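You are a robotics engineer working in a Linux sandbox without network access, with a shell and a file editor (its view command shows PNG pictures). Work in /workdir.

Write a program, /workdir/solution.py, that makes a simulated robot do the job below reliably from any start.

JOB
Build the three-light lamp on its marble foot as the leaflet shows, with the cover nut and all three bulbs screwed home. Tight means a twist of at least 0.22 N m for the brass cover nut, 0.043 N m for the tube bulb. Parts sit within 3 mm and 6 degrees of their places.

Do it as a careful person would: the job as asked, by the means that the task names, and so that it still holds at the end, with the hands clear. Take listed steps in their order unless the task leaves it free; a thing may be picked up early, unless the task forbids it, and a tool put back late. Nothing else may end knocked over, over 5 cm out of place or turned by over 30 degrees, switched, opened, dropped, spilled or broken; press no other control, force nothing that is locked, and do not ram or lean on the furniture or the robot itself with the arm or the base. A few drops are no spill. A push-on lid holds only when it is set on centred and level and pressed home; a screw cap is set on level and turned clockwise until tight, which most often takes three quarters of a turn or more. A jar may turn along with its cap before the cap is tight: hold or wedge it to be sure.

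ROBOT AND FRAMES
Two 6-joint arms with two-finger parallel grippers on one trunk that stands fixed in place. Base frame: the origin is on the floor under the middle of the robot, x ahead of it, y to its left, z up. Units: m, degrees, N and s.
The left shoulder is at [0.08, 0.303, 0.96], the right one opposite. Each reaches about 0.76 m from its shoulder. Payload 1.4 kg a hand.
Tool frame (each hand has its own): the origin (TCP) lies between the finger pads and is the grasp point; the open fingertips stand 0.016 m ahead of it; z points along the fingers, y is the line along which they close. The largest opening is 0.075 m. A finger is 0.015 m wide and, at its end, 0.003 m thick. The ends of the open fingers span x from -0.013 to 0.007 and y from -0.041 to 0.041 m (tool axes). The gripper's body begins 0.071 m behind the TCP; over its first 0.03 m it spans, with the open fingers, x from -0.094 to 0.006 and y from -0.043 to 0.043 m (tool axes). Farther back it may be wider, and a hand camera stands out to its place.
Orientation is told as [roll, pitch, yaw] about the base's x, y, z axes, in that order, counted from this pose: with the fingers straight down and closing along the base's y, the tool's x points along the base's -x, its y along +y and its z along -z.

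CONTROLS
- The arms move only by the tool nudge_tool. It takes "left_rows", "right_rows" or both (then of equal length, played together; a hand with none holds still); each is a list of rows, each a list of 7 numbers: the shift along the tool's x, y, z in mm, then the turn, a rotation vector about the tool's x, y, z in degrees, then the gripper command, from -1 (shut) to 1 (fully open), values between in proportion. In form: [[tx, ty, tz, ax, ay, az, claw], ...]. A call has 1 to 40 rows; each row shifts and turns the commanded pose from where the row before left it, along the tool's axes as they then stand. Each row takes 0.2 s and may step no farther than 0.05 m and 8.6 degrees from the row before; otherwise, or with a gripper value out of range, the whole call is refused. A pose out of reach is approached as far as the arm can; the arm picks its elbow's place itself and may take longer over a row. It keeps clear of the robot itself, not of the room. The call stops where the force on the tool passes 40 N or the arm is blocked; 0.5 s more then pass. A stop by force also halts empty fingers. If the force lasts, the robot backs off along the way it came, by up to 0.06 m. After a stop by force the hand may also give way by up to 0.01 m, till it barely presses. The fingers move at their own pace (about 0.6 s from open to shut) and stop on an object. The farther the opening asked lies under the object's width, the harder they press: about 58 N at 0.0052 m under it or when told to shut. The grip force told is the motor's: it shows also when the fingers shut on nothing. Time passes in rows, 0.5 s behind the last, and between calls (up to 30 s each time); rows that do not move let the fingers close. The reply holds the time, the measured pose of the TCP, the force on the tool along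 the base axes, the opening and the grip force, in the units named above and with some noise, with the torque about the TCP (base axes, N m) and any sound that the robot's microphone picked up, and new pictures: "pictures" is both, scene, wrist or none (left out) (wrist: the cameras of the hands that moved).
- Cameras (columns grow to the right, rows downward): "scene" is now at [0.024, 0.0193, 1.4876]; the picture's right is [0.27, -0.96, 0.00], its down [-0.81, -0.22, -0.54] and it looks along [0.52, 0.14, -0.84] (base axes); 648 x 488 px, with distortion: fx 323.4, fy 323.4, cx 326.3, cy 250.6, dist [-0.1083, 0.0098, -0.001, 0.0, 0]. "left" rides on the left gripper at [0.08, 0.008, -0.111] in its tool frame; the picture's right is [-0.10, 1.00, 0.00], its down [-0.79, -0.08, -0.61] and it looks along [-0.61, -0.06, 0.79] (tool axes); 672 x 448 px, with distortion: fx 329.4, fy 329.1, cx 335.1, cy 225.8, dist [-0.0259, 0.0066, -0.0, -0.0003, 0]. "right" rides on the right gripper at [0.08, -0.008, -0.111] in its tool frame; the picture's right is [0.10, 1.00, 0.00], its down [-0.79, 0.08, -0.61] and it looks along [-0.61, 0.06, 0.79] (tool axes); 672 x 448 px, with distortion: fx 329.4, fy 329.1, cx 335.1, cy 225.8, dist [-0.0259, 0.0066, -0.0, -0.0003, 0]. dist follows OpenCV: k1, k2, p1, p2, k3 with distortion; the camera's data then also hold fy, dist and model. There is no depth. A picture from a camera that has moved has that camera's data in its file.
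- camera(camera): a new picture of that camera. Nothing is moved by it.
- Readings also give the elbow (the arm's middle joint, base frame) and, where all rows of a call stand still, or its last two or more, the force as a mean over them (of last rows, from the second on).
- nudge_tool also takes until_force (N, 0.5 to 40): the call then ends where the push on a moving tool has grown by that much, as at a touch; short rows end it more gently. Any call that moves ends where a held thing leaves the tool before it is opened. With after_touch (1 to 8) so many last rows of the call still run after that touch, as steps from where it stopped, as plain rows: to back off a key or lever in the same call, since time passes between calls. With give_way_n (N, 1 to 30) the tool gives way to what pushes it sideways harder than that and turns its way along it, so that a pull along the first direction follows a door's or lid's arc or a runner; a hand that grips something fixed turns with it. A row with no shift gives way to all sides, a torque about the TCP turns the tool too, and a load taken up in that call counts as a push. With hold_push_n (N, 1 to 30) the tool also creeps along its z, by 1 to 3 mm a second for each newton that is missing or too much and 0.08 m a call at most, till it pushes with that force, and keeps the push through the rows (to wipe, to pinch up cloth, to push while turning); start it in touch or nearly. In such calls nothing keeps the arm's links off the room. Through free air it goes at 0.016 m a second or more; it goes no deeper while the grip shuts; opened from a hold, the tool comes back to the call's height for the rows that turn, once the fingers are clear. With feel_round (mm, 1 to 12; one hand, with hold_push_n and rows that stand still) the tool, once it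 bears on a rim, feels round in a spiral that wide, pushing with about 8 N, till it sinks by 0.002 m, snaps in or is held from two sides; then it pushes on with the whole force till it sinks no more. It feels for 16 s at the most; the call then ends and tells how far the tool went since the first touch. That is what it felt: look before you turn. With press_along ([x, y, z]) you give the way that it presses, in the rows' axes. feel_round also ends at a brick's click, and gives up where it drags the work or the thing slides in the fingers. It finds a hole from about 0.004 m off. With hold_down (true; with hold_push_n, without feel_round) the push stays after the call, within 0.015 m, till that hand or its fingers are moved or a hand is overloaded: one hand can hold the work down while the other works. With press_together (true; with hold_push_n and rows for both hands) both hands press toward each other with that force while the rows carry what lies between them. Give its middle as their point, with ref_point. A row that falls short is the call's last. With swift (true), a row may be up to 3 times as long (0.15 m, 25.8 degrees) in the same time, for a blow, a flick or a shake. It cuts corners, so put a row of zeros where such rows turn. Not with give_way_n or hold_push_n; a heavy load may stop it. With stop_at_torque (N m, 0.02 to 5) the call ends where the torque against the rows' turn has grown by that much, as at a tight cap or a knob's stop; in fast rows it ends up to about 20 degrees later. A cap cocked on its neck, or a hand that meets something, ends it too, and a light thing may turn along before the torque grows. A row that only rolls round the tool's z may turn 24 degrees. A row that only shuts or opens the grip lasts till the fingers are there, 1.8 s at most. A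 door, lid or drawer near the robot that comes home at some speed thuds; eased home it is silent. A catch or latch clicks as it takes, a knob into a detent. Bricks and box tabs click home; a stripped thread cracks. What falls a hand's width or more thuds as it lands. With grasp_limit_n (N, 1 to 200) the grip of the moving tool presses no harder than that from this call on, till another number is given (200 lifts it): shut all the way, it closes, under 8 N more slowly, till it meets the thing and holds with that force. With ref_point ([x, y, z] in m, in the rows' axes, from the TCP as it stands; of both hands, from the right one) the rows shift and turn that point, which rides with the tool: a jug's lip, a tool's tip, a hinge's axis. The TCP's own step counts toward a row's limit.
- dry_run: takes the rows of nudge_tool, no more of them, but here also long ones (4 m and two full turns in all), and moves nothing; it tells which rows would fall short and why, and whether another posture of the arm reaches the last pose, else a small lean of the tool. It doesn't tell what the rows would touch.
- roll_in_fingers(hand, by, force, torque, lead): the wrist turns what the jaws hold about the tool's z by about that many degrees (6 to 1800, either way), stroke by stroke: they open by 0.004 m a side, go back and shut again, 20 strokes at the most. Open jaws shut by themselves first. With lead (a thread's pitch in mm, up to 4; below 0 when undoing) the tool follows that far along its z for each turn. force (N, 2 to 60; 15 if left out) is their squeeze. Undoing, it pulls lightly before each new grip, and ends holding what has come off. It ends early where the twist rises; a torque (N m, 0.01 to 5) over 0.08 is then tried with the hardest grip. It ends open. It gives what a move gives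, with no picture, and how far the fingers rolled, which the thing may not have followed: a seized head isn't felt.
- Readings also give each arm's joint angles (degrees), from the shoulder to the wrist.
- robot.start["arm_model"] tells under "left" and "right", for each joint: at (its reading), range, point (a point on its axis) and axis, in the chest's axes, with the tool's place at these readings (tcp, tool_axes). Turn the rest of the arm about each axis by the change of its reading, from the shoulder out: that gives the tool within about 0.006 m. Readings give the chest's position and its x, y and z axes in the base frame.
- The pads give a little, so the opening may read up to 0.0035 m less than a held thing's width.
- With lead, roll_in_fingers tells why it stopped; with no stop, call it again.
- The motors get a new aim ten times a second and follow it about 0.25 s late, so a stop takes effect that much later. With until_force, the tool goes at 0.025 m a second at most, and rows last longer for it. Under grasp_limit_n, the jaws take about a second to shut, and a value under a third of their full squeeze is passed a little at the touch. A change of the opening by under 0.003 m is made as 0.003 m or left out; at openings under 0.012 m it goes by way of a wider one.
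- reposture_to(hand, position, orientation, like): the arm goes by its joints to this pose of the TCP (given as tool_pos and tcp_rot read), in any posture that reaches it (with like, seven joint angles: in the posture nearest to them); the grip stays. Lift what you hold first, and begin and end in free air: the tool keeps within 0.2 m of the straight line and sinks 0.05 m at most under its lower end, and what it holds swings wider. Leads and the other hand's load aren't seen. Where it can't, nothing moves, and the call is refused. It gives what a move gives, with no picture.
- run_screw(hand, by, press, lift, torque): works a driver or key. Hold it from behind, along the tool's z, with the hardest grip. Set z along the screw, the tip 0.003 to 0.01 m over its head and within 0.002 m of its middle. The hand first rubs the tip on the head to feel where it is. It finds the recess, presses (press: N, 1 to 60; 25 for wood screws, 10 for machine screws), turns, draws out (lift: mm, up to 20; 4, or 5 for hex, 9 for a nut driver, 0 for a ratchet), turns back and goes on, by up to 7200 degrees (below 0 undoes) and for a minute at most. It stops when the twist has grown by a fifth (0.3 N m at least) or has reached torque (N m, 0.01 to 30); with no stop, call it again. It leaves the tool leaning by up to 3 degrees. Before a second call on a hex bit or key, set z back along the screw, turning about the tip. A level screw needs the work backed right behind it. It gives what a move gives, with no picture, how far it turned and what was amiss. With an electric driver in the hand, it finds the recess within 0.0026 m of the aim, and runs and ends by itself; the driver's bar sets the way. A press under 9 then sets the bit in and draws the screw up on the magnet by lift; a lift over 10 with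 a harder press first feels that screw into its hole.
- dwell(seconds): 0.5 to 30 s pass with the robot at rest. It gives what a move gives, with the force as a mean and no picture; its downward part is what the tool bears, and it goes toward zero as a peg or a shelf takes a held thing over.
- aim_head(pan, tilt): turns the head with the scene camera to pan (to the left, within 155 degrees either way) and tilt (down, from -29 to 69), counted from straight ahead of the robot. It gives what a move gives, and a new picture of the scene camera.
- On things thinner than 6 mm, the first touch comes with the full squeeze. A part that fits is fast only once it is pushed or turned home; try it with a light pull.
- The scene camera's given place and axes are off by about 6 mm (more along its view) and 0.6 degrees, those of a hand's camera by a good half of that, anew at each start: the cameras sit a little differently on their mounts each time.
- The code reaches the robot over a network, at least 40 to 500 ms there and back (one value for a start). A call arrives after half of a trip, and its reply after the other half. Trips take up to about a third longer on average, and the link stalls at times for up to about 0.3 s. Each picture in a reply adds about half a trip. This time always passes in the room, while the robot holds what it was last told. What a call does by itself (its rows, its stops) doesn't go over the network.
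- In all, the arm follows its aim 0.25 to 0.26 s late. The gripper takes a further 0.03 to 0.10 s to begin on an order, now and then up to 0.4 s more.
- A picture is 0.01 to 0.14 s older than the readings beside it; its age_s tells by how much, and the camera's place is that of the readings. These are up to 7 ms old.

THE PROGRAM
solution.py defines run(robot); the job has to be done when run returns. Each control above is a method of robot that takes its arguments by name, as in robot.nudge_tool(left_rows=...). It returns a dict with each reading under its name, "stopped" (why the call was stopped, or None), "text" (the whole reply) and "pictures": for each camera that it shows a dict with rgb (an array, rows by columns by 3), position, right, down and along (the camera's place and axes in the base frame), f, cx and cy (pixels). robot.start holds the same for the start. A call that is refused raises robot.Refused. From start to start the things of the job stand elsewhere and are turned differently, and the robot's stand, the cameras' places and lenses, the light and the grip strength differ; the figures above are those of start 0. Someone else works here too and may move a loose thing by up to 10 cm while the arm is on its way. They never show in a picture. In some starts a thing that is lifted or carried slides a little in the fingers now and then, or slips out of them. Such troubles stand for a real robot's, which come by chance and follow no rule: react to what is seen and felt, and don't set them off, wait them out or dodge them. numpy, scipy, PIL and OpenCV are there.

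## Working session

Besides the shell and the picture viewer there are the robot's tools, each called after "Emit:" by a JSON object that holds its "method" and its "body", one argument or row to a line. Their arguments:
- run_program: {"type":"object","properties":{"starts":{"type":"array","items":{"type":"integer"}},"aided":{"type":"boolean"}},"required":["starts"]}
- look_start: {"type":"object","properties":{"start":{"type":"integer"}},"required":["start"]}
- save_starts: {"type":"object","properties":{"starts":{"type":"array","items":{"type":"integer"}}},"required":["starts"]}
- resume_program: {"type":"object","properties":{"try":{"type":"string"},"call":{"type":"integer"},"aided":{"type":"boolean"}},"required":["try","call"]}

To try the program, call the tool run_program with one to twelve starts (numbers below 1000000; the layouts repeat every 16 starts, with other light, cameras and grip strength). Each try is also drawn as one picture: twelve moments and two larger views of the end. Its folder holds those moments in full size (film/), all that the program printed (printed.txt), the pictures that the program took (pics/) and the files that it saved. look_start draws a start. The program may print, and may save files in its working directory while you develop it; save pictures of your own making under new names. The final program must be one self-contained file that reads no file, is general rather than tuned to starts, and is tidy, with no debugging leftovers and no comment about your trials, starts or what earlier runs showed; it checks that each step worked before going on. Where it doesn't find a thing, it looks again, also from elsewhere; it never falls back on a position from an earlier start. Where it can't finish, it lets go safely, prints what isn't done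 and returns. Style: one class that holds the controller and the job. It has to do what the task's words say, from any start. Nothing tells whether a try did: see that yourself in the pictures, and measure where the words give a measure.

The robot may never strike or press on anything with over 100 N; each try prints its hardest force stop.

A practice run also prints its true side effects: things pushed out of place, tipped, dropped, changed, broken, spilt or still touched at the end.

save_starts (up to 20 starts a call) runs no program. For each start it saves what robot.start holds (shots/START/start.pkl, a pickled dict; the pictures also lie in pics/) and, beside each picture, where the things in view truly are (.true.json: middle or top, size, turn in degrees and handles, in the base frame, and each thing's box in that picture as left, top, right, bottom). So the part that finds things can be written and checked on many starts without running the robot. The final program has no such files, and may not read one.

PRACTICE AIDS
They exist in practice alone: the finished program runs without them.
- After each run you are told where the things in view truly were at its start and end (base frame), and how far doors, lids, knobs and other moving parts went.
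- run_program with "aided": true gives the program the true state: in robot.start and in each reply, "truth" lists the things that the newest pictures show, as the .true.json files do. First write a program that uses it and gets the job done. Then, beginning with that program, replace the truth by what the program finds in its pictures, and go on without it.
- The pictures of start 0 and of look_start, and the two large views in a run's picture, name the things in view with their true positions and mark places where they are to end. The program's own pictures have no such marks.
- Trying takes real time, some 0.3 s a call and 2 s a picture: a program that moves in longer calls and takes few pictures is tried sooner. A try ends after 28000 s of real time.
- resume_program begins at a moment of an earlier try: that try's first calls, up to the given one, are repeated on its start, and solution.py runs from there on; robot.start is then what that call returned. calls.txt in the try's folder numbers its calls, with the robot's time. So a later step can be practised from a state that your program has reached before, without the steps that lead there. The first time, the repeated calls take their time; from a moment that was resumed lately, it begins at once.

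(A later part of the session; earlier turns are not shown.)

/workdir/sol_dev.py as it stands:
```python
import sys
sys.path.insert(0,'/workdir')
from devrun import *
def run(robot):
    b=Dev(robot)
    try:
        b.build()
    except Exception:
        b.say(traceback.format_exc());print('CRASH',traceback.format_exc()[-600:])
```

```bash
cd /workdir && cat src/b4_plan.py src/e_plan.py
```

```text
# ---------------------------------------------------------------- holds and the room they need

# height on the thing, its width there, how far ahead of the TCP the pads meet it, how much wider they open (mm); its use
BUILD, CARRY, PINCH, ENDWISE = range(4)
GRIPS = {"foot": [(62, 7.2, 0, 20, BUILD)],
         "column": [(55.5, 41.2, 2, 20, BUILD), (25, 45.6, 3, 20, CARRY)],
         "hub": [(12.5, 58, 7, 17, BUILD), (4, 58, 7, 17, PINCH)],
         "arm": [(62, 19.3, 0, 20, BUILD), (13, 28.8, 6, 20, CARRY), (64, 19.3, 10, 14, PINCH), (38, 19.3, 8, 14, PINCH)],
         "nut": [(26, 27.9, 3, 20, BUILD), (1, 54, 5, 20, PINCH)],
         "cup": [(10.6, 51, 9, 20, BUILD), (5, 50, 11.5, 20, PINCH)],
         "sleeve": [(38.5, 37.9, 3, 20, BUILD), (14, 26.9, 5, 20, CARRY)],
         "shade": [(62, 63.5, 9, 11.5, BUILD)],
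         "bulb": [(42, 24, 3, 20, BUILD), (34, 24, 7, 20, CARRY), (23, 24, 7, 20, CARRY), (4.5, 13, 7, 20, CARRY),
                  (42, 24, 10, 10, PINCH), (28, 24, 10, 10, PINCH), (28.85, 57.7, 10, 12, ENDWISE)]}
SQUEEZE = {"foot": 200, "column": 30, "hub": 35, "arm": 45, "nut": 30, "cup": 18, "sleeve": 18, "shade": 14, "bulb": 14}
DROOP = {"foot": 0.022}      # how far a thing's weight pulls the hand down
TILTS = np.r_[-165:-14:15, 0, 8, 15, 22, 30, 37, 45, 52, 60:181:15] * DEG
SPINS = upright(0, 0, 0) @ pose(turn=np.outer(np.arange(36) * 10 * DEG, UP))
WIDE = 0.075        # the largest opening
BACK = 0.065        # how far the hand draws back from a hold
CAMERA = np.array([0.08, 0, -0.111])

# balls that fill the hand: x, y, z and radius in mm
FINGER_BALLS = np.array([(x, y, z, r) for xs, y, z, r in [
    ((-2, 5), 1.7, 12, 3), ((-11, -4, 3), 2.7, 3, 4), ((-19, -8, 2), 4, -8, 5.5), ((-29, -14, 0), 7.5, -22, 8),
    ((-44, -23, -3), 11, -38, 11), ((-68, -48, -28, -6), 14, -56, 14)] for x in xs]) * MM
BODY_BALLS = np.array([(x, y, -86, 23) for x in (-80, -56, -32, -8) for y in (-29, 0, 29)]
                      + [(-44, 0, -125, 40), (-44, 0, -166, 46), (88, 0, -121, 31), (25, 0, -115, 14),
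                         (52, 0, -118, 14)]) * MM
FINGER_CORNERS = np.array([(x, y, z) for x, z, ys in [(7, 15, (0, 3)), (-4, 15, (0, 3)), (-17, 0, (6,)), (-80, -53, (25,))]
                           for y in ys]) * MM


def both_fingers(points, opening):
    points = points + np.multiply.outer(opening / 2, (0, 1, 0))[..., None, :]
    return np.concatenate([points, points * (1, -1, 1)], -2)


def widest_between(shape, tool):
    """The opening at which the fingers, or a slightly larger pair, would first meet a thing."""
    x, y, z = carry(inv(tool), shape.spots).T / MM
    between = (z < 16) & (x < 8) & (x > np.interp(z, (-76, -53, -32, -10, 0, 15), (-94, -80, -45, -26, -17, -4)) - 2)
    return 2 * MM * (np.abs(y) - np.interp(z, (-53, -15), (3, 0)))[between].max(initial=0)


def holds_of(kind):
    """The tool poses, in a thing's own frame, at which the hand may hold it."""
    spins = np.arange(3, 36, 6) if kind == "hub" else np.arange(36)
    grip, tilt, spin = (a.ravel() for a in np.meshgrid(np.arange(len(GRIPS[kind])), TILTS, spins, indexing="ij"))
    height, width, lead, spare, use = np.array(GRIPS[kind], float)[grip].T
    T = (SPINS[spin] @ tool_pose(np.outer(height * MM, UP), 0 * tilt, tilt)
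         @ pose(np.outer(-lead * MM, UP), np.outer(use == ENDWISE, 90 * DEG * UP)))
    _, first, family = np.unique(np.c_[grip, tilt, spin % {"arm": 36, "hub": 12}.get(kind, 1)], axis=0,
                                 return_index=True, return_inverse=True)
    skin = cKDTree(SHAPES[kind].skin)
    clear = np.array([widest_between(SHAPES[kind], T[k]) < (width[k] + 3.5) * MM
                      and (skin.query(carry(T[k], BODY_BALLS[:, :3]))[0] > BODY_BALLS[:, 3]).all() for k in first])[family]
    clear &= (use != ENDWISE) | (np.abs(np.cos(tilt)) < 0.1)
    builds, doubt = (use == BUILD) & (tilt >= 0) & (tilt < 46 * DEG), np.array([0.0, 0, 2, 3])[use.astype(int)]
    if kind == "arm":
        eye = np.array([(x, y, 14) for x in (-5, 5) for y in (-10, 0, 10)]) * MM - (EYE, 0, 0)
        doubt[builds] = [2 * hidden(carry(tool, CAMERA), eye, [(SHAPES[kind], np.eye(4)), *hand_shapes(tool, 0.019)]).mean()
                         for tool in T[builds]]
    return Record(T=T, width=width * MM, tilt=tilt, family=family, clear=clear, opening=(width + spare) * MM,
                  builds=builds, doubt=doubt, passes=clear & (use == CARRY) & (height < 25) & (np.abs(tilt + np.pi / 2) < 0.3))


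HOLDS = {kind: holds_of(kind) for kind in GRIPS}


def arm_balls(hand, tools, opening):
    """Middles and radii of balls that fill fingers, hand and forearm at each tool pose."""
    points = forward(hand, inverse(hand, tools)[0])[1]
    fore = points[:, 3, None] + np.linspace(0, 1, 5)[:, None] * (points[:, 2, None] - points[:, 3, None])
    return (np.concatenate([carry(tools, both_fingers(FINGER_BALLS[:, :3], opening)), carry(tools, BODY_BALLS[:, :3]),
                            fore], 1), np.r_[FINGER_BALLS[:, 3], FINGER_BALLS[:, 3], BODY_BALLS[:, 3], [0.05] * 5])


def padded(middles, radii, more=0.0):
    """An arm's balls with the room that the robot keeps between its arms."""
    return middles, radii + np.where(radii > 0.02, 14 * MM, MM) + more


def finger_height(tools, opening):
    return carry(tools, both_fingers(FINGER_CORNERS, opening))[..., 2].min(-1) - TABLE


def from_above(tools, opening):
    """Which tool poses keep the fingers off the table, and don't point them up."""
    return (finger_height(tools, opening) > 0.5 * MM) & (tools[:, 2, 2] < 0.3)


def gaps(room, middles, radii):
    """How far each set of balls keeps from the points in the room, the other arm and the robot's deck and shoulders."""
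    near = np.minimum(room.tree.query(middles, distance_upper_bound=0.085)[0], 0.085) + room.slack
    deck = norm(np.maximum(np.abs(middles - (-0.2, 0, 0.83)) - (0.36, 0.42, 0.063), 0)) - 4 * MM
    shoulders = norm(np.maximum(np.abs(np.abs(middles) - (0.06, 0.3, 0.94)) - (0, 0, 0.05), 0)) - 0.056
    near = np.minimum(near, np.minimum(deck, shoulders))
    for middle, radius in room.balls:
        near = np.minimum(near, norm(middles - middle) - radius)
    return (near - radii).min(-1)


def hand_gaps(room, hand, tools, opening):
    middles, radii = arm_balls(hand, tools, opening)
    body = 2 * len(FINGER_BALLS)
    return np.minimum(gaps(room, middles, radii), (middles[:, body:, 2] - radii[body:]).min(1) - TABLE)


def crowding(gap):
    """The cost of coming this near to something."""
    return np.where(gap > 1.5 * MM, (np.maximum(12 * MM - gap, 0) / (4.5 * MM)) ** 2, np.inf)


def cheapest(costs, further, most=900):
    """The choice whose known cost and further cost add up least, and that sum. Further costs are found lazily."""
    order, best = np.argsort(costs)[:most], (None, np.inf)
    for first in range(0, len(order), 60):
        batch = order[first:first + 60]
        batch = batch[costs[batch] < best[1]]
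        if not len(batch):
            break
        total = costs[batch] + further(batch)
        if total.min() < best[1]:
            best = batch[total.argmin()], total.min()
    return best

    # ------------------------------------------------------------ planning

    def room(self, hand=None, but=(), more=()):
        """What a hand has to keep clear of: things, clutter and, if the hand is named, the other arm.

        After setbacks, it may pass closer."""
        things = self.shapes(*but, *[part for part in self.parts if part.hand and part.hand == hand]) + list(more)
        points = np.vstack([self.clutter] + [carry(T, shape.skin) for shape, T in things])
        balls = []
        if hand:
            middles, radii = padded(*arm_balls(OTHER[hand], self.tool(OTHER[hand])[None], self.width(OTHER[hand])))
            radii[radii > 0.013] += 8 * MM
            balls = list(zip(middles[0], radii))
        return Record(tree=cKDTree(points, balanced_tree=False), balls=balls, slack=min(self.setbacks, 4) * MM)

    def strain(self, hand, tools):
        """The cost of standing near the ends of the joints, with a stretched elbow, or swung in close before the body."""
        errors = self.errors[hand]
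        q, room = inverse(hand, shifted(inv(self.level) @ tools, -errors[13:16]), errors[:6])
        excess = [(18 * DEG - room) / 8, (62 * DEG - q[..., 2]) / 15, (np.abs(q[..., 0]) - 72 * DEG) / 12]
        return np.where(room > 4 * DEG, ((np.maximum(excess, 0) / DEG) ** 2).sum(0), np.inf)

    def reach_cost(self, hand, tools, opening, rise):
        """The cost of holding at tool poses, drawing back from them and rising from them."""
        cost = np.full(len(tools), np.inf)
        k = from_above(tools, opening)
        stations = [tools[k], tools[k] @ pose((0, 0, -BACK)), shifted(tools[k], rise * UP)]
        cost[k] = (np.max([self.strain(hand, T) for T in stations], 0)
                   + ((np.arccos(np.minimum(-tools[k, 2, 2], 1)) - 20 * DEG) / (25 * DEG)) ** 2 + (np.abs(tools[k, 2, 1]) / 0.25) ** 2)
        return cost

    def room_cost(self, hand, tools, opening, rise, room):
        stations = [tools @ pose((0, 0, -share * BACK)) for share in (0, 0.3, 1)]
        stations += [shifted(tools, share * rise * UP) for share in (0.4, 1)]
        return crowding(np.min([hand_gaps(room, hand, T, opening) for T in stations], 0))

    def hold_costs(self, hand, kind, T, rise, room, building=False):
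        """The cost of each of a thing's holds where it rests at T."""
        holds = HOLDS[kind]
        tools = T @ holds.T
        cost = self.reach_cost(hand, tools, holds.opening, rise) + holds.doubt
        cost[(cost > 12) | ~holds.clear | (building & ~holds.builds)] = np.inf
        if len(k := np.flatnonzero(np.isfinite(cost))):
            cost[k] += self.room_cost(hand, tools[k], holds.opening[k], rise, room)
        return cost + self.setbacks * self.dice.random(holds.family.max() + 1)[holds.family]

    def bare_room(self, things):
        """For each cell of the map, how far the table is bare round it."""
        covered = np.any([footprint(*thing) for thing in things], 0)
        return np.minimum(distance_to(~self.free) + 5 * MM, distance_to(covered))

    def free_spots(self, kind, rest, count, keep_off):
        """Poses, at random, at which a thing could rest on bare table with room round it, and their costs."""
        room = self.bare_room(keep_off)
        cells = np.argwhere(room > 0.02)
        spots = MAP[tuple(cells[self.dice.integers(len(cells), size=count)].T)]
        poses = pose(np.c_[spots, 0 * spots[:, 0]], np.outer(self.dice.uniform(0, 2 * np.pi, count), UP)) @ rest
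        gap = room[cells_at(carry(poses, thinned(SHAPES[kind].corners, 15 * MM)))].min(1)
        return poses, np.where(gap > 0.015, (np.maximum(0.04 - gap, 0) / 0.015) ** 2, np.inf)

    def free_holes(self, block, count):
        """Poses, at random, at which a bulb could stand in the block, and their costs."""
        poses = block.T @ pose(np.outer(self.dice.choice(HOLES, count) * MM, (1, 0, 0)) + 4 * MM * UP)
        taken = np.any([norm((poses - bulb.T)[:, :3, 3]) < 0.01 for bulb in self.loose("bulb")], 0)
        return poses @ SPINS[self.dice.integers(36, size=count)], np.where(taken, np.inf, 0)

    def draw(self, costs, count):
        odds = np.exp((costs.min() - costs) / 1.5)
        return self.dice.choice(len(costs), count, p=odds / odds.sum())

    def plan_relay(self, part, giver, starts, taker, ends, rest, count=30000):
        """The best way to set a thing down on the table, so that it can be taken on from there."""
        holds, ghosts = HOLDS[part.kind], lamp_at(self.site)
        if part.kind == "bulb" and part.hand and holds.builds[part.hold_index] and self.loose("block"):
            poses, cost = self.free_holes(self.loose("block")[0], count)
        else:
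            poses, cost = self.free_spots(part.kind, rest, count, self.shapes(part) + ghosts)
        i, j = self.draw(starts.costs, count), self.draw(ends + 99 * ~from_above(poses[0] @ holds.T, holds.opening), count)
        take = poses @ holds.T[j]
        if part.kind != "arm" and poses[0, 2, 2] < 0.9:       # lying, and rolled so that the hand is on top
            rolls = self.dice.normal(0, 15 * DEG, count) - np.arctan2(starts.T[i, 1, 2], starts.T[i, 0, 2])
            poses = poses @ pose(turn=np.outer(rolls, UP))
        give = poses @ starts.T[i]
        cost += starts.costs[i] + ends[j] + 2 * norm(poses[:, :2, 3] - part.T[:2, 3])
        k = np.isfinite(cost)
        cost[k] += (self.reach_cost(giver, give[k], starts.opening[i[k]], BACK)
                    + self.reach_cost(taker, take[k], holds.opening[j[k]], BACK))
        now, later = self.room(but=[part]), self.room(but=[part], more=ghosts)
        k, total = cheapest(cost, lambda k: self.room_cost(giver, give[k], starts.opening[i[k]], BACK, now)
                            + self.room_cost(taker, take[k], holds.opening[j[k]], BACK, later))
        return Record(way="table", hand=giver, cost=total + 4, **{} if k is None else dict(hold=i[k], T=poses[k]))

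    def plan_handover(self, part, giver, starts, ends, count=40000):
        """The best way to pass a thing to the other hand in the air, low over bare table."""
        holds, taker, dice = HOLDS[part.kind], OTHER[giver], self.dice
        i, j = self.draw(starts.costs, count), self.draw(ends, count)
        at = dice.uniform((0.24, -0.25, 0.84), (0.5, 0.25, 1.08), (count, 3))
        take = tool_pose(at, dice.uniform(-130, 30, count) * DEG * SIDE[taker], dice.uniform(0, 100, count) * DEG)
        take = take @ pose(turn=np.outer(dice.normal(0, 25 * DEG, count), UP))
        poses = take @ inv(holds.T)[j]
        give = poses @ starts.T[i]
        cost = starts.costs[i] + ends[j] + 10 * (at[:, 2] - 0.84) + 2 * (1 + take[:, 2, 2]) ** 2
        cost += (np.maximum(0.06 - self.bare_room(self.shapes(part))[cells_at(at)], 0) / 0.04) ** 2 + 3 * ~self.free[cells_at(at)]
        cost += np.where((give[:, :3, 2] * take[:, :3, 2]).sum(1) < 0.4, 0, np.inf)
        for hand, tools in ((giver, give), (taker, take)):
            for back in (0, BACK):
                k = np.isfinite(cost)
                cost[k] += self.strain(hand, tools[k] @ pose((0, 0, -back))) / 2
        room = self.room(but=[part])

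        def further(k):
            ways = []
            for hand, tools, shut, wide in ((giver, give[k], starts.width[i[k]], starts.opening[i[k]]),
                                            (taker, take[k], holds.width[j[k]], holds.opening[j[k]])):
                stages = [(0, shut), (0, (shut + wide) / 2), *[(back, wide) for back in (0, 0.012, 0.03, BACK)]]
                ways.append([padded(*arm_balls(hand, tools @ pose((0, 0, -back)), opening)) for back, opening in stages])
            pairs = [(ways[0][0], arm) for arm in ways[1]] + [(arm, ways[1][0]) for arm in ways[0][1:]]
            apart = np.min([(norm(a[:, :, None] - b[:, None]) - ra[:, None] - rb).min((1, 2)) for (a, ra), (b, rb) in pairs], 0)
            clear = np.min([np.minimum(gaps(room, a, r), (a[..., 2] - r).min(1) - TABLE) for a, r in ways[0][2:] + ways[1][2:]], 0)
            return crowding(apart) + crowding(clear - 0.005)

        k, total = cheapest(cost, further)
        return Record(way="air", hand=giver, cost=total + 4,
                      **{} if k is None else dict(hold=i[k], T=poses[k], next_hold=j[k]))

    def start_holds(self, part):
        """For each hand that could take a thing, or has it: the holds to start from."""
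        holds, starts = HOLDS[part.kind], {}
        if part.hand:
            k = np.array([part.hold_index])
            return {part.hand: Record(T=part.hold[None], costs=np.zeros(1), width=holds.width[k], opening=holds.opening[k], index=k)}
        room = self.room(but=[part])
        for hand in HANDS:
            costs = self.hold_costs(hand, part.kind, part.T, BACK, room)
            if len(k := np.flatnonzero(np.isfinite(costs))):
                starts[hand] = Record(T=holds.T[k], costs=costs[k], width=holds.width[k], opening=holds.opening[k], index=k)
        return starts

    def end_holds(self, part, seat):
        """For each hand that reaches a seat: what each hold costs there."""
        holds, room, ends = HOLDS[part.kind], self.room(but=[part]), {}
        for hand in HANDS:
            costs = self.hold_costs(hand, part.kind, seat, SEATS[part.kind][1] * MM + 0.03, room, building=True)
            costs += 12 * max(SIDE[OTHER[hand]] * seat[1, 0] * (part.kind == "arm"), 0) ** 2     # it would block the other's view
            best = np.full(holds.family.max() + 1, np.inf)
            np.minimum.at(best, holds.family, costs)
            if np.isfinite(best).any():
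                ends[hand] = best[holds.family]
        return ends

    def plan_relays(self, part, starts, ends):
        """Ways to stand a thing on the table or, failing that, to lay it so that it can be stood up from there."""
        holds, (usual, *fallen) = HOLDS[part.kind], all_rests(part.kind)
        if part.kind == "bulb":
            ends = dict.fromkeys(HANDS, np.where(holds.passes | holds.builds, 5.0, np.inf))
        legs = [self.plan_relay(part, giver, starts[giver], taker, ends[taker], usual) for giver in starts for taker in ends]
        if not any(np.isfinite(leg.cost) for leg in legs):
            ends = np.where(holds.clear & from_above(usual @ holds.T, holds.opening) & (np.abs(holds.tilt - 30 * DEG) < 31 * DEG),
                            8 + holds.doubt, np.inf)
            legs = [self.plan_relay(part, giver, starts[giver], taker, ends, rest)
                    for giver in starts for taker in HANDS for rest in fallen if rest[2, 2] > -0.9]
        return legs

    def best_leg(self, legs, starts):
        leg = min(legs, key=lambda leg: leg.cost, default=Record(cost=np.inf))
        if np.isfinite(leg.cost):
            leg.hold = starts[leg.hand].index[leg.hold]
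        return leg

    def best_turn(self, part, seat):
        """The turn on its seat, among those that a held part's shape allows, at which the hand has it easiest; its cost."""
        turns, rise = SPINS[::{"arm": 36, "hub": 12}.get(part.kind, 1)], SEATS[part.kind][1] * MM + 0.03
        tools, opening = seat @ turns @ part.hold, np.full(len(turns), HOLDS[part.kind].opening[part.hold_index])
        room = self.room(but=[part])
        k, cost = cheapest(self.reach_cost(part.hand, tools, opening, rise),
                           lambda k: self.room_cost(part.hand, tools[k], opening[k], rise, room))
        return turns[k or 0], cost

    def plan_move(self, part, seat, ends, detours):
        """The first leg of the best way to bring a thing to its seat."""
        starts, legs = self.start_holds(part), []
        for hand in HANDS if not part.hand or part.firm else ():
            if hand in starts and hand in ends:
                costs = starts[hand].costs + ends[hand][starts[hand].index]
                if part.hand:
                    costs[0] = self.best_turn(part, seat)[1] / 2 if HOLDS[part.kind].builds[part.hold_index] else np.inf
                legs.append(Record(way="direct", hand=hand, cost=costs.min(), hold=costs.argmin()))
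            if detours and hand in starts and OTHER[hand] in ends and part.T[2, 2] < 0.9:
                legs.append(self.plan_handover(part, hand, starts[hand], ends[OTHER[hand]]))
        if detours and min([leg.cost for leg in legs] + [np.inf]) > 6 + 3 * (part.kind == "bulb"):
            legs += self.plan_relays(part, starts, ends)
        return self.best_leg(legs, starts)

    def plan_route(self, hand, start, end):
        """Stations between which the hand can swing, with what it holds, clear of everything."""
        room, opening = self.room(hand), self.opening[hand] or self.width(hand)
        load = [carry(inv(part.hold), thinned(SHAPES[part.kind].skin, 0.012)) for part in self.parts if part.hand == hand]

        def gap(tools):
            found = [hand_gaps(room, hand, tools, opening), finger_height(tools, opening)]
            for points in load:
                points = carry(tools, points)
                found += [gaps(room, points, 2 * MM), points[..., 2].min(1) - TABLE]
            return np.min(found, 0)

        ends = inverse(hand, np.array([start, end]))[0]
        end_gaps = gap(np.array([start, end]))
        for margin, count, spread in ((0.028, 40, 0.1), (0.016, 80, 0.14), (0.006, 120, 0.14), (0.004, 300, 0.1)):
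            stations = forward(hand, ends[0] + self.dice.uniform(-0.3, 1.3, (count, 1)).clip(0, 1) * (ends[1] - ends[0]))[0]
            stations = shifted(stations, self.dice.normal(0, spread / 2, (count, 3)) * (1, 1, 0)
                               + np.outer(self.dice.uniform(0, 1.5 * spread, count), UP))
            stations = stations @ pose(turn=np.outer(self.dice.uniform(0, 3 * spread, count), (0, -1, 0)))
            over_table = distance_to(~self.free)[cells_at(stations[:, :3, 3])] > (margin if load and margin > 0.01 else -1)
            stations = stations[np.isfinite(self.strain(hand, stations)) & over_table]
            stations = np.array([start, end, *stations[gap(stations) > margin]] if len(stations) else [start, end])
            q = inverse(hand, stations)[0]
            lengths = norm((q[:, None] - q) * (0.4, 0.35, 0.3, 0.2, 0.15, 0.08)) + 0.03
            checked = set()
            for _ in range(150):
                before = sparse.csgraph.dijkstra(lengths, indices=1, return_predecessors=True)[1]
                path = [0]
                while path[-1] > 1 or len(path) == 1:
                    path.append(before[path[-1]])
                if path[-1] < 0:
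                    break
                for a, b in set(zip(path, path[1:])) - checked:
                    tools = forward(hand, np.linspace(q[a], q[b], int(lengths[a, b] / 0.012) + 2))[0]
                    need = end_gaps[:, None] - 2 * MM + 0.25 * norm(tools[:, :3, 3] - stations[:2, None, :3, 3])
                    if (gap(tools) < np.minimum(need.min(0), margin)).any():
                        lengths[a, b] = lengths[b, a] = 0
                        break
                    checked.add((a, b))
                else:
                    return list(stations[path[1:]])
        raise Setback(f"no free way for the {hand} hand")

    def plan_site(self):
        """The pose of the foot, turned as the hub is to be, at which both hands reach the lamp best."""
        foot, holds = self.loose("foot")[0], HOLDS["bulb"]
        tools, reaches = holds.T[holds.builds], np.arange(0.15, 0.72, 0.02)
        spots = np.vstack([foot.T[:2, 3], np.mgrid[0.34:0.47:0.01, -0.08:0.19:0.01].reshape(2, -1).T])
        spot, yaw = (a.ravel() for a in np.mgrid[:len(spots), 0:120:10])
        sites = pose(np.c_[spots[spot], np.full(len(spot), TABLE)], np.outer(yaw * DEG, UP))
        axes = np.stack([seat_on(sites, "arm", stack)[:, :2, 3] for stack in range(3)] + [spots[spot]], 1)
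        cost = 2.0 * (spot > 0)
        for hand in HANDS:
            way = np.array([0.8, -0.6 * SIDE[hand], 0])
            ease = [self.reach_cost(hand, shifted(tools, shoulder(hand) + reach * way - 0.075 * UP), 0.04 + 0 * tools[:, 0, 0],
                                    0.08).min() for reach in reaches]
            cost += 2 * np.interp(norm(axes - shoulder(hand)[:2]), reaches, np.minimum(ease, 4)).sum(1)
        cells = cells_at(axes)
        edge = distance_to(~self.free | footprint(SHAPES["block"], self.loose("block")[0].T) if self.loose("block") else ~self.free)
        cost += np.where((edge[cells][:, STEM] > 0.07) | (spot == 0), 0, np.inf)
        cost += ((np.maximum(0.07 - cKDTree(self.clutter[self.clutter[:, 2] > TABLE + 0.06, :2]).query(axes)[0], 0) / 0.02) ** 2).sum(1)
        for part in self.parts:
            if part.kind in SEATS:
                gap = distance_to(footprint(SHAPES[part.kind], part.T))[cells]
                late = part.kind not in ("column", "hub")
                cost += 1.5 * ((gap[:, STEM] < 0.08) & (spot > 0) | late & (gap.min(1) < 0.04))
        self.say("site", sites[cost.argmin()][:2, 3], yaw[cost.argmin()], cost.min(), cost[spot == 0].min())  #D
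        return sites[cost.argmin()]

    def in_the_way(self, part):
        """Whether a loose part stands where the foot is to go, or couldn't be taken once the lamp has grown."""
        foot = self.loose("foot")[0]
        gap = norm(carry(part.T, SHAPES[part.kind].spots)[:, :2] - self.site[:2, 3]).min()
        if gap > 0.22:
            return False
        if gap < 0.078 and norm(foot.T[:3, 3] - self.site[:3, 3]) > 0.012:
            return True
        kinds = [*SEATS, None]
        lamp = lamp_at(self.site, kinds[kinds.index(part.kind) + (COUNTS[part.kind] > 1)])
        earlier = [other for other in self.parts if other.kind in kinds[:kinds.index(part.kind)]]
        room = self.room(but=[part, foot, *earlier], more=lamp)
        return min(self.hold_costs(hand, part.kind, part.T, BACK, room, part.kind != "bulb").min() for hand in HANDS) > 4

    def plan_view(self, hand, point, rise, distance, bearings, subjects=(), busy=(), count=6000):
        """A pose from which a hand's camera sees a point, from about that far and that steeply, and across the bearings."""
        dice = self.dice
        bearing, rises = dice.uniform(-np.pi, np.pi, count), rise + dice.uniform(-12, 35, count) * DEG
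        distances = distance + 0.24 * dice.random(count) ** 1.5
        eyes = point + distances[:, None] * np.c_[-np.cos(rises) * np.cos(bearing), -np.cos(rises) * np.sin(bearing), np.sin(rises)]
        aside, below = dice.uniform(-25, 25, count) * DEG, dice.uniform(16, 32, count) * DEG
        tools = tool_pose(eyes, bearing + aside, np.pi / 2 - rises - below) @ pose(-CAMERA)
        cost = (self.strain(hand, tools) + ((distances - distance) / 0.07) ** 2 + ((rises - rise) / (20 * DEG)) ** 2
                + sum(6 * np.cos(bearing - other) ** 2 for other in bearings) + (aside / (30 * DEG)) ** 2)
        room = self.room(hand)
        for T in busy:
            middles, radii = padded(*arm_balls(OTHER[hand], T[None], WIDE), 0.025)
            room.balls += list(zip(middles[0], radii))
        things = self.shapes(*subjects) + hand_shapes(self.tool(OTHER[hand]), self.width(OTHER[hand]))
        probes = point + np.array([(x, y, z) for x, y in ((16, 0), (-16, 0), (0, 16), (0, -16)) for z in (-20, -5, 15)]) * MM

        def further(k):
            cost = crowding(hand_gaps(room, hand, tools[k], WIDE) - 0.012)
            return [c + 16 * hidden(eyes[n], probes, things).mean() if c < 6 else np.inf for n, c in zip(k, cost)]

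        k, total = cheapest(cost, further, 3000)
        self.say("view", hand, total, None if k is None else (bearing[k] / DEG, rises[k] / DEG, distances[k] * 100))  #D
        return Record(cost=total, **{} if k is None else dict(T=tools[k], bearing=bearing[k]))

    def plan_strokes(self, part):
        """The hand, the first hold and the angle of the best stroke that turns a part clockwise."""
        holds, room, strokes = HOLDS[part.kind], self.room(but=[part]), []
        middle = shifted(self.seat(part.kind, part.stack), THREADS[part.kind].start / 2 * MM * UP)
        for hand in HANDS:
            costs = self.hold_costs(hand, part.kind, middle, 0.02, room, building=True) + (holds.tilt / (25 * DEG)) ** 2
            worst = costs = costs.reshape(-1, 36)
            for steps in range(1, 17):
                worst = np.maximum(worst, np.roll(costs, steps, 1))
                if steps >= 4:
                    strokes.append((worst.min() + 70 / steps, hand, worst.argmin(), steps))
        cost, hand, index, steps = min(strokes)
        self.say("strokes", hand, cost, holds.tilt[index] / DEG, steps)  #D
        if not np.isfinite(cost):
            raise Setback(f"no room to turn the {part.kind}")
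        return hand, holds.T[index], steps * 10 * DEG
```

```bash
cd /workdir && cat src/c_ctl.py && cat devrun.py && cat tmp/sol_drop.py
```

```text
# x, y, z in m; heading and tilt in degrees
SURVEY = {
    "left": [(.25, .50, .97, 35, 5), (.33, .60, .97, 10, 15), (.36, .55, .97, -60, 10), (.24, .36, .94, -10, 20),
             (.38, .36, .96, 55, 10), (.38, .32, .95, -50, 35), (.25, .28, 1.0, -85, 0), (.26, .14, .94, -20, 20),
             (.40, .12, .97, -25, 40), (.36, .06, .96, -100, 15), (.28, .10, .98, 30, 0)],
    "right": [(.26, -.08, .97, 10, 10), (.38, -.04, .96, 80, 20), (.40, -.12, .96, 20, 40), (.36, -.14, .97, -45, 0),
              (.24, -.20, .93, 40, 20), (.26, -.28, 1.0, 85, 0), (.38, -.30, .95, 50, 35), (.24, -.33, .94, 0, 15),
              (.36, -.42, .96, 70, 10), (.30, -.48, .97, 25, 25), (.27, -.42, .98, -10, -5)]}


STEM = 3        # the stack of parts on the foot's stem; the stacks 0 to 2 stand on the arms

# in the leaflet's order: the height of each seat over its foot or arm, and how far the part is lowered onto it (mm)
SEATS = {"column": (23.6, 94.4), "hub": (81.6, 36.4), "arm": (88.6, 14.5), "nut": (103, 15), "cup": (26.3, 53.7),
         "sleeve": (29, 51), "bulb": (66.6, 13.5), "shade": (63, 61.5)}
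# how far over its seat a screwed part meets its thread, and how near its seat it is seen when home (mm);
# the squeeze (N), press (mm) and twist (N m) that tighten it; how far the fingers slip round it, if it gives no stop
THREADS = {"nut": Record(start=7.7, home=1.4, squeeze=35, press=12, twist=0.3, slip=np.inf),
           "bulb": Record(start=6, home=1.7, squeeze=11, press=3, twist=0.13, slip=400 * DEG)}
HANGING = turned(np.eye(4), (0, 3 * DEG, 0), (-EYE, 0, 0))      # how an arm hangs till the nut holds it
LIMIT = 8       # setbacks in a row after which the job is given up
SHAKE = np.array([0.8, 0.7, 0.8, 1.3, 1.5, 1.5]) * DEG      # more than friction holds each joint back


def stacks_of(kind):
    return range(3) if COUNTS[kind] == 3 else [STEM]


def seat_on(foot, kind, stack):
    """The pose of a part when it is home, on a foot that stands there."""
    if stack != STEM:
        foot = foot @ upright(0, 0, 0, stack * 120 * DEG) @ pose((PIN + EYE, 0, SEATS["arm"][0] * MM))
    return foot if kind in ("foot", "arm") else foot @ pose(SEATS[kind][0] * MM * UP)


def mouth_of(kind):
    """The point of a part that goes onto its seat first."""
    return np.array([-EYE * (kind == "arm"), 0, 0])


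def first_perch(kind):
    """How a part rests over its seat when it has just been put on."""
    return HANGING if kind == "arm" else pose(THREADS[kind].start * MM * UP) if kind in THREADS else np.eye(4)


def lamp_at(foot, before=None):
    """The shapes and poses of the lamp's parts, up to a kind."""
    kinds = takewhile(lambda kind: kind != before, ["foot", *SEATS])
    return [(SHAPES[kind], seat_on(foot, kind, stack)) for kind in kinds for stack in stacks_of(kind)]


def station(x, y, z, heading, tilt):
    return tool_pose(np.array([x, y, z]), heading * DEG, tilt * DEG)


def eased(count):
    """Shares of a way that starts and ends gently."""
    share = np.arange(1, count + 1) / count
    return share - 0.4 * np.sin(2 * np.pi * share) / (2 * np.pi)


class Setback(Exception):
    """A step didn't work as planned."""


class LampBuilder:
    """The controller and the job."""

    def __init__(self, robot):
        self.robot, self.reply = robot, robot.start
        self.errors = {hand: np.zeros(len(MOUNT_DOUBT)) for hand in HANDS}
        self.level = np.eye(4)
        self.aim = {hand: self.read_pose(hand) for hand in HANDS}
        self.opening = {hand: WIDE for hand in HANDS}
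        self.parts, self.traces, self.site = [], [], None
        self.setbacks = 0
        self.dice = np.random.default_rng(0)

    # ------------------------------------------------------------ readings and moves

    def read_pose(self, hand):
        T = pose(self.reply[f"{hand}_tool_pos"])
        T[:3, :3] = Rotation.from_euler("xyz", self.reply[f"{hand}_tcp_rot"], degrees=True).as_matrix()
        return T @ FINGERS_DOWN

    def joints(self, hand):
        return np.delete(self.reply[f"{hand}_joint angles"], 2) * DEG

    def width(self, hand):
        return self.reply[f"{hand}_gripper_width"]

    def correction(self, hand, q):
        return self.level @ corrected(hand, q, self.errors[hand])

    def tool(self, hand):
        """Where the tool truly is."""
        return self.correction(hand, self.joints(hand)) @ self.read_pose(hand)

    def goal(self, hand):
        """Where the tool truly comes to rest if nothing is in its way."""
        return self.correction(hand, inverse(hand, self.aim[hand])[0]) @ self.aim[hand]

    def in_motor_terms(self, hand, T):
        read = T
        for _ in range(3):
            read = inv(self.correction(hand, inverse(hand, read)[0])) @ T
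        return read

    def rebase(self, hand, share=1.0):
        """Counts further moves from where the tool rests, or from part way there, which makes up for friction and load."""
        self.aim[hand] = between(self.aim[hand], self.read_pose(hand), share)

    def play(self, moves, pictures="none", **options):
        """Takes each hand through its poses, one a row; a number among them is a new opening. False if cut short."""
        rows, stride = {hand: [] for hand in moves}, 2.5 if options.get("swift") else 1
        for hand, poses in moves.items():
            for T in poses:
                if np.isscalar(T):
                    self.opening[hand], target = T, self.aim[hand]
                else:
                    target = self.in_motor_terms(hand, T)
                step = inv(self.aim[hand]) @ target
                shift, turn = step[:3, 3] / MM, turn_between(np.eye(4), step)
                count = int(max(norm(shift) / 48, norm(turn) / (8.4 * DEG)) / stride) + 1
                rows[hand] += [np.r_[shift @ pose(turn=turn * k / count)[:3, :3] / count, turn / DEG / count,
                                     min(2 * self.opening[hand] / WIDE - 1, 1)].round(4).tolist() for k in range(count)]
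                self.aim[hand] = target
        total = max(map(len, rows.values()))
        for hand in rows:
            rows[hand] += [[0.0] * 6 + rows[hand][-1][6:]] * (total - len(rows[hand]))
        for first in range(0, total, 40):
            self.reply = self.robot.nudge_tool(**{f"{hand}_rows": rows[hand][first:first + 40] for hand in rows},
                                               pictures=pictures if first + 40 >= total else "none", **options)
            self.heard()  #D
            for part in self.parts:
                if part.hand:
                    part.T = self.tool(part.hand) @ inv(part.hold)
            if self.reply["stopped"] or any("out of reach" in key for key in self.reply):
                for hand in rows:
                    self.rebase(hand)
                    if "left the tool" in str(self.reply["stopped"]) and self.held(hand):
                        self.lose(self.held(hand), "slipped out of the fingers")
                return False
        return True

    def line(self, start, end, step):
        """Poses along a straight move."""
        rows = max(norm((end - start)[:3, 3]) / step, norm(turn_between(start, end)) / (8 * DEG), 0.1)
        return [between(start, end, share) for share in eased(int(np.ceil(1.4 * rows)))]

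    def swing(self, hand, start, end):
        """Poses along a move in which all joints turn evenly."""
        a, b = inverse(hand, start)[0], inverse(hand, end)[0]
        way = forward(hand, np.linspace(a, b, 9))[0]
        count = 1.4 * 8 * max(max(norm(B[:3, 3] - A[:3, 3]) / 0.045, norm(turn_between(A, B)) / (8 * DEG))
                              for A, B in zip(way, way[1:]))
        return list(forward(hand, a + eased(int(count) + 1)[:, None] * (b - a))[0])

    def glide(self, hand, *stations, step=0.03, rest=0, **options):
        """Straight moves from station to station."""
        poses = [self.goal(hand)]
        for T in stations:
            poses += self.line(poses[-1], T, step)
        return self.play({hand: poses[1:] + poses[-1:] * rest}, **options)

    def grip(self, hand, opening, newtons=200):
        self.play({hand: [opening]}, grasp_limit_n=newtons)
        self.rebase(hand)
        return self.width(hand)

    def travel(self, hand, end, opening=None, **options):
        """Takes a hand to a pose by a free way. Its fingers narrow as it sets out, but widen only on arrival."""
        opening = opening or self.opening[hand]
        self.opening[hand] = min(opening, self.opening[hand])
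        poses = [self.goal(hand)]
        for T in self.plan_route(hand, poses[0], end):
            poses += self.swing(hand, poses[-1], T)
        through = self.play({hand: poses[1:] + [opening]}, **options)
        self.check_grip(hand)
        if not through:
            reached = norm((poses - self.tool(hand))[:, :3, 3]).argmin()
            self.play({hand: poses[reached::-1][:6]})
            raise Setback(f"the {hand} hand was stopped on its way")

    def park(self, hand):
        home = station(0.25, 0.35 * SIDE[hand], 0.98, 0, 10)
        if norm(self.goal(hand)[:3, 3] - home[:3, 3]) > 0.02:
            self.travel(hand, home, None if self.held(hand) else WIDE)

    def shake(self, hand, T):
        """Poses of a dying shake of all joints about T, which leaves none held back by friction but hardly moves the tool."""
        q = inverse(hand, T)[0]
        ways = SHAKE * (2 * np.indices([2] * 6).reshape(6, -1).T - 1)
        way = ways[norm((forward(hand, q + ways)[0] - T)[:, :3, 3] * (1, 1, 2)).argmin()]
        return list(forward(hand, q + np.outer([1, -0.85, 0.7, -0.55, 0.4, -0.25, 0.1, 0], way))[0])

    def settle(self, hand, T):
        """Brings the tool to rest at T. A small miss is half chance, so only half of it is made up for."""
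        for _ in range(4):
            if not self.play({hand: self.line(self.goal(hand), T, 0.01) + self.shake(hand, T)}):
                raise Setback(f"the {hand} hand was stopped")
            miss = self.tool(hand)[:3, 3] - T[:3, 3]
            self.say("settle", hand, miss / MM, turn_between(T, self.tool(hand)) / DEG)  #D
            miss = max(norm(miss * (1, 1, 0.4)), 0.08 * norm(turn_between(T, self.tool(hand))))
            self.rebase(hand, np.interp(miss, (2 * MM, 8 * MM), (0.5, 1)))
            if miss < 1.6 * MM:
                break
"""dev wrapper: logging, checkpoints, fit pictures"""
import sys,pickle,glob,time,os,traceback
sys.path.insert(0,'/workdir')
exec(compile(''.join(open(f).read() for f in sorted(glob.glob('/workdir/src/*.py'))),'all','exec'))
from devlib import Rec
from mont import tag
np.set_printoptions(precision=1,suppress=True,linewidth=170)
def crop(v,sh,T,others,t,size=300):
    px=project(v,carry(T,sh.corners))[0]
    lo,hi=np.clip(px.min(0),0,v.rgb.shape[1::-1]),np.clip(px.max(0),0,v.rgb.shape[1::-1]);c=(lo+hi)/2;w=max((hi-lo).max()*1.25,30);s=-size/w
    A=np.c_[np.eye(2)*s,size/2-s*c];im=cv2.warpAffine(v.rgb[:,:,::-1].copy(),A,(size,size),flags=cv2.INTER_CUBIC);im=(255*(im/255.)**.65).astype(np.uint8)
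    l=outline(v,sh,T,others,100)
    if len(l.points):
        for p in project(v,carry(T,l.points))[0]@A[:,:2].T+A[:,2]: cv2.circle(im,(int(p[0]*16),int(p[1]*16)),14,(0,255,0),-1,cv2.LINE_AA,4)
    return tag(im,t)
class Dev(LampBuilder):
    def __init__(s,robot,resume=None):
        r=Rec(robot);LampBuilder.__init__(s,r);s._out=open('dev.txt','w');s._k=0;os.makedirs('fits',exist_ok=True);s._t=time.time()
        if resume:
            s.__dict__.update(pickle.load(open(f'/workdir/runs/{resume[0]}/ck_{resume[1]}.pkl','rb')));r._n=resume[1]
            s.errors={h:np.r_[e,np.zeros(19-len(e))] for h,e in s.errors.items()}
    def say(s,*a): print(s.robot._n,*[round(float(x),2) if isinstance(x,float) else np.array(x) if isinstance(x,tuple) else x for x in a],file=s._out,flush=True)
    def mark(s,t):
        s.say('=====',t,'clock',s.reply['clock'],'real',round(time.time()-s._t),'cpu',round(time.process_time()))
        d={k:v for k,v in s.__dict__.items() if k[0]!='_' and k not in('robot','guesses')};d['reply']={k:v for k,v in s.reply.items() if k!='pictures'}
        pickle.dump(d,open(f'ck_{s.robot._n}.pkl','wb'))
    def show(s,views,shape,found,others,t):
        s.say('  fit',t,views[0].hand[0],found.share,round(found.length),found.amounts)
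        for v in views[:2]:
            s._k+=1;cv2.imwrite(f'fits/{s.robot._n:04d}_{s._k:04d}.jpg',crop(v,shape,found.T,others,f'{s.robot._n}{v.hand[0]} {t} {found.share:.2f}'))
    def heard(s):
        t=[l for l in s.reply['text'].split('\n') if not l.startswith(('left_','right_','left joints','right joints','chest','head','clock','picture'))]
        if t: s.say('  !!',t)
LIMIT=3
"""practice: let parts fall on purpose, and see whether they are found and stood up again"""
import sys
sys.path.insert(0,'/workdir')
import devrun
from devrun import *
class Drop(Dev):
    _k0=None
    def travel(s,hand,end,opening=None,**o):
        if s._k0 is None or not s.held(hand): return Dev.travel(s,hand,end,opening,**o)
        k,s._k0,p=s._k0,None,s.held(hand);poses=[s.goal(hand)]
        for T in s.plan_route(hand,poses[0],end): poses+=s.swing(hand,poses[-1],T)
        k=min(k,len(poses)//2)
        s.play({hand:poses[1:k+1]+[min(p.width+.02,WIDE)]+poses[k+1:k+3]});s.opening[hand]=.03
        s.say('DROP',p.kind,k,p.T[:3,3]*100);s.lose(p,'let go')
    def trial(s,p):
        kind=p.kind;s.setbacks=0;s.mark('trial '+kind);rest=[q for q in s.parts if q is not p and q.kind==kind]
        seat=s.seat(kind,0 if COUNTS[kind]==3 else STEM)
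        try:
            st=s.start_holds(p)
            if not st: return 'skip'
            h=min(st,key=lambda h:st[h].costs.min());s.take(p,h,st[h].index[st[h].costs.argmin()])
            s._k0=0 if s.dice.random()<.5 else int(s.dice.integers(2,12))
            s.travel(h,station(.33,.05*SIDE[h],.96,-30*SIDE[h],20))
        except Setback as e: s.say('SETBACK',e);s.recover()
        log=['k']
        if s._k0 is not None: s._k0=None;log=['real']
        for _ in range(9):
            try:
                if s.traces or s.missing().keys()-{'block'}: s.mark('seek '+kind);s.seek();log.append('found');continue
                q=[q for q in s.parts if q.hand] or [q for q in s.parts if q.kind in SEATS and q.kind!='bulb' and q.T[2,2]<.95]
                if not q:
                    bad=[q.kind for q in s.parts if q.kind==kind and not any(q is r for r in rest) and not s.start_holds(q)]
                    return ('NOHOLD ' if bad else 'OK ')+' '.join(log)
                q=q[0];log.append(f'{q.kind}{round(lean_of(q.T)/DEG)}');s.mark('right '+q.kind)
                ends={h:np.where(HOLDS[q.kind].builds&HOLDS[q.kind].clear,0,np.inf) for h in HANDS}
                leg=s.plan_move(q,seat,ends,True);log.append(getattr(leg,'way','-'))
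                if leg.cost<np.inf and leg.way=='direct': s.clear(q)
                else: s.follow(q,leg)
            except (Setback,s.robot.Refused) as e:
                s.say('SETBACK',e);log.append(f'<{e}>');s.setbacks+=1;s.recover()
                if s.setbacks>=3-("find" in str(e)): break
        s.leave();s.traces=[]
        for q in [q for q in s.parts if q.kind in SEATS and q.kind!='bulb' and q.T[2,2]<.95]: s.strike_off(q);s.clutter=np.vstack([s.clutter,carry(q.T,SHAPES[q.kind].skin)])
        for k,c in s.missing().items(): COUNTS[k]-=c
        return 'FAIL '+' '.join(log)
def run(robot):
    b=Drop(robot)
    try:
        b.survey();b.dice=np.random.default_rng(int(abs(robot.start['left_tool_pos'][0])*1e4));b.site=b.plan_site();b.site[:3,3]=b.loose('foot')[0].T[:3,3]
        f=b.loose('foot')[0];f.stack,f.perch,f.tight=STEM,np.eye(4),True;b.add_mounted=lambda *a:None
        kinds=['arm','shade','column','hub','nut','sleeve','bulb','cup','arm','shade','sleeve','bulb','arm','shade']
        b.__dict__.pop('add_mounted');Drop.add_mounted=lambda *a:None
        for kind in kinds:
            if (ps:=b.loose(kind)) and b.reply['clock']<1500: b.say('RESULT',kind,b.trial(ps[b.dice.integers(len(ps))]))
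    except Exception:
        b.say(traceback.format_exc());print('CRASH',traceback.format_exc()[-600:])
```

```bash
cd /workdir && cp sol_dev.py solution.py && for r in runs/038_start*; do echo $r; grep -h -E "RESULT.*(FAIL|NOHOLD)" $r/dev.txt | cut -c1-220; done; cat tmp/m1.py; cat tmp/pm.py; cat tmp/ed.py; sed -n 1,200p dv.py | head -70
```

```text
runs/038_start0
184 RESULT cup FAIL k <can't find cup> <can't find cup>
runs/038_start12
75 RESULT shade FAIL k <can't find cup, shade> <can't find cup>
167 RESULT sleeve FAIL k <can't find sleeve> <can't find sleeve>
216 RESULT bulb FAIL k <can't find bulb> <can't find bulb>
330 RESULT shade FAIL k found shade180 - <no way to move the shade> shade180 - <no way to move the shade> shade180 - <no way to move the shade>
runs/038_start15
75 RESULT shade FAIL k <can't find cup> <can't find cup>
285 RESULT shade FAIL k <can't find cup, shade> <can't find cup, shade>
runs/038_start2
153 RESULT sleeve FAIL k <can't find sleeve> <can't find sleeve>
196 RESULT arm FAIL k found arm96 - <no way to move the arm> arm96 - <no way to move the arm> arm96 - <no way to move the arm>
260 RESULT sleeve FAIL k <can't find sleeve> <can't find sleeve>
runs/038_start3
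252 RESULT bulb FAIL k <can't find bulb> <can't find bulb>
302 RESULT arm FAIL k <can't find arm> <can't find arm>
runs/038_start5
144 RESULT hub FAIL k <can't find hub> <can't find hub>
323 RESULT bulb FAIL k <can't find bulb> <can't find bulb>
374 RESULT arm FAIL k <can't find arm> <can't find cup>
runs/038_start6
239 RESULT shade FAIL k <can't find cup, shade> <can't find cup, shade>
289 RESULT sleeve FAIL k <can't find sleeve> <can't find sleeve>
356 RESULT arm FAIL k found arm96 table <the arm isn't where it was> <can't find arm>
runs/038_start9
61 RESULT arm FAIL k <can't find arm, sleeve> <can't find arm>
107 RESULT column FAIL k found column94 - <no way to move the column> column94 - <no way to move the column> column94 - <no way to move the column>
276 RESULT arm FAIL k <can't find arm, cup> <can't find arm, cup, bulb>
360 RESULT arm FAIL k found arm96 - <no way to move the arm> arm96 table <the fingers met something beside the arm> arm96 table <the fingers met something beside the arm>
410 RESULT shade FAIL k <can't find shade> <can't find shade>
import sys;sys.path.insert(0,'/workdir')
from dv import *
def builder(run,ck):
    b=LampBuilder.__new__(LampBuilder);b.__dict__.update(pickle.load(open(f'/workdir/runs/{run}/ck_{ck}.pkl','rb')));b.errors={h:np.r_[e,np.zeros(19-len(e))] for h,e in b.errors.items()};return b
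def viewof(b,L,n,h):
    b.reply=L[n];return b.view(h)
if __name__=='__main__':
    b=builder('013_start1',18);L=merged('runs/013_start1');ims=[]
    for n,h in ((42,'left'),(41,'right')):
        v=viewof(b,L,n,h);F=b.base(STEM).T
        f=search([v],SHAPES['foot'],F,freedom(F[:3,3],np.eye(3)*2*MM))
        print((f.T-F)[:3,3]*1000)
        c=project(v,carry(f.T,np.array([0,0,.022])))[0];s=-12;A=np.c_[np.eye(2)*s,250-s*c]
        im=cv2.warpAffine(v.rgb[:,:,::-1].copy(),A,(500,500),flags=cv2.INTER_CUBIC)
        for z in (18,21,24,27):
            a=np.arange(24)*15*DEG
            for p in project(v,carry(f.T,np.c_[3.6*np.cos(a),3.6*np.sin(a),0*a+z]*MM))[0]@A[:,:2].T+A[:,2]: cv2.circle(im,(int(p[0]),int(p[1])),1,{18:(0,0,255),21:(0,255,0),24:(255,0,0),27:(0,0,0)}[z],-1)
        ims.append(im)
    montage(ims,2)
"""pictures from several runs: run:call,call ..."""
import sys;sys.path.insert(0,'/workdir')
import numpy as np,cv2
from devlib import load
from mont import montage,tag
ims=[];cols=int(sys.argv[1]);sc=float(sys.argv[2])
for a in sys.argv[3:]:
    run,calls=a.split(':');calls=list(map(int,calls.split(',')))
    for e in load('/workdir/runs/'+run+'/log.pkl'):
        if e['n'] in calls:
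            for c,p in e['r'].get('pictures',{}).items():
                ims.append(tag(cv2.resize(p['rgb'][::-1,::-1,::-1].copy(),None,fx=sc,fy=sc,interpolation=cv2.INTER_AREA),f"{run[-2:]} {e['n']} {c}"))
montage(ims,cols)
def sub(f,a,b,c=1):
    f='/workdir/src/'+f;s=open(f).read();assert a in s,(f,a);open(f,'w').write(s.replace(a,b,c))
def between(f,a,b,new):
    f='/workdir/src/'+f;s=open(f).read();i=s.index(a);j=s.index(b,i) if b else len(s);open(f,'w').write(s[:i]+new+s[j:])
"""offline helpers"""
import sys,pickle,time,glob
for f in sorted(glob.glob('/workdir/src/[ab]*.py')): exec(compile(open(f).read(),f,'exec'))
from devlib import load,rpy2R
from mont import montage,tag
np.set_printoptions(precision=2,suppress=True,linewidth=170)
def merged(run):
    L={};last={}
    for e in load('/workdir/'+run+'/log.pkl'):
        last={**last,'pictures':{},**e['r']};L[e['n']]=last
    return L
def readpose(r,h):
    T=pose(r[h+'_tool_pos']);T[:3,:3]=rpy2R(r[h+'_tcp_rot']);return T
def qof(r,h): return np.radians(np.array(r[h+'_joint angles'])[[0,1,3,4,5,6]])
def toolof(r,h,E): return corrected(h,qof(r,h),E[h])@readpose(r,h)
def cal(r,c,E):
    p=r['pictures'][c];v=Record(hand=c if c!='scene' else None,rgb=p['rgb'],given=camera_pose(p),K=np.array([[p['f'],0,p['cx']],[0,p['fy'],p['cy']],[0,0,1.]]),dist=np.array(p['dist'],float))
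    v.T=v.given
    if v.hand:
        v.q=qof(r,c);v.read=readpose(r,c);m=corrected(c,v.q,E[c]);v.tool=m@v.read;v.T=seated(m@v.given,v.tool,E[c][6:12])
    v.hands=[s for h in HANDS for s in hand_shapes(toolof(r,h,E),r[h+'_gripper_width'])]
    return prepare(v)
def draw(v,things,size=400,t='',others=(),pad=1.25,about=None):
    """crop round the first thing with outlines"""
    sh,T=things[0][:2];px=project(v,carry(T,sh.corners))[0] if about is None else project(v,about)[0]
    lo,hi=np.maximum(px.min(0),0),np.minimum(px.max(0),v.rgb.shape[1::-1]);c=(lo+hi)/2;w=max((hi-lo).max()*pad,30);s=size/w*(-1 if v.hand else 1)
    A=np.c_[np.eye(2)*s,size/2-s*c];im=cv2.warpAffine(v.rgb[:,:,::-1].copy(),A,(size,size),flags=cv2.INTER_CUBIC);im=(255*(im/255.)**.65).astype(np.uint8)
    for k,(sh,T) in enumerate(things):
        l=outline(v,sh,T,[x for j,x in enumerate(things) if j!=k]+list(others))
        if len(l.points):
            for p in project(v,carry(T,l.points))[0]@A[:,:2].T+A[:,2]: cv2.circle(im,(int(p[0]*16),int(p[1]*16)),16,[(0,255,0),(255,0,255),(0,255,255),(255,255,0)][k%4],-1,cv2.LINE_AA,4)
    return tag(im,t)
KIND={'foot':'foot','column':'column','hub':'hub','lamp arm':'arm','nut':'nut','cup':'cup','sleeve':'sleeve','shade':'shade','bulb':'bulb'}
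def truths(tr):
    out=[]
    for t in tr:
        k=[v for n,v in KIND.items() if n in t['name']]
        if not k: continue
        k=k[0];T=upright(*t['centre'][:2],t['foot_top_z'][0],t['yaw']*DEG)
        if k=='arm': T=T@pose((.035,0,0))
        if k=='hub': T=T@upright(0,0,0,30*DEG)
        out.append((k,T,t))
    return out
exec(compile(''.join(open(f).read() for f in sorted(glob.glob('/workdir/src/[c-y]*.py'))),'cls','exec'))
class Replay:
    class Refused(Exception): pass
    def __init__(s,run): s.L=load('/workdir/'+run+'/log.pkl');s.start=s.L[0]['r'];s._n=0
    def __getattr__(s,name):
        def g(**kw):
            s._n+=1;return s.L[s._n]['r']
        return g
def shot_truth(s):
    import json;out={}
    for f in glob.glob(f'/workdir/shots/{s}/pics/*.true.json'):
        J=json.load(open(f));J=J if isinstance(J,list) else J[[k for k in J if isinstance(J[k],list)][0]]
        for t in J: out[(t['name'],tuple(t['centre']))]=t
    return truths(list(out.values()))
SURV={0:'runs/009_start0',**{s:f'runs/010_start{s}' for s in (2,6,7,11,14)},**{s:f'runs/012_start{s}' for s in (1,3,4,5,8,9,10,12,13,15)}}
def surveyed(s,run=None):
    import os
    run=run or SURV[s];b=LampBuilder(Replay(run));V=b.look_round();f=f'/workdir/{run}/ba2.pkl'
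    if not os.path.exists(f): E=bundle_adjust(V);pickle.dump((E,[(v.T,v.tool) for v in V]),open(f,'wb'))
    E,P=pickle.load(open(f,'rb'));b=LampBuilder(Replay(run));b.errors=E;V=b.look_round()
    for v,(T,tool) in zip(V,P): v.T=T
    return b,V,None
def stated(s):
    b=LampBuilder.__new__(LampBuilder);b.__dict__.update(pickle.load(open('/workdir/'+SURV[s]+'/state.pkl','rb')));b.dice=np.random.default_rng(0)
    b.trim={h:np.zeros(6) for h in HANDS};b.opening={h:.075 for h in HANDS}
    for p in b.parts: p.stack=None
    return b
```

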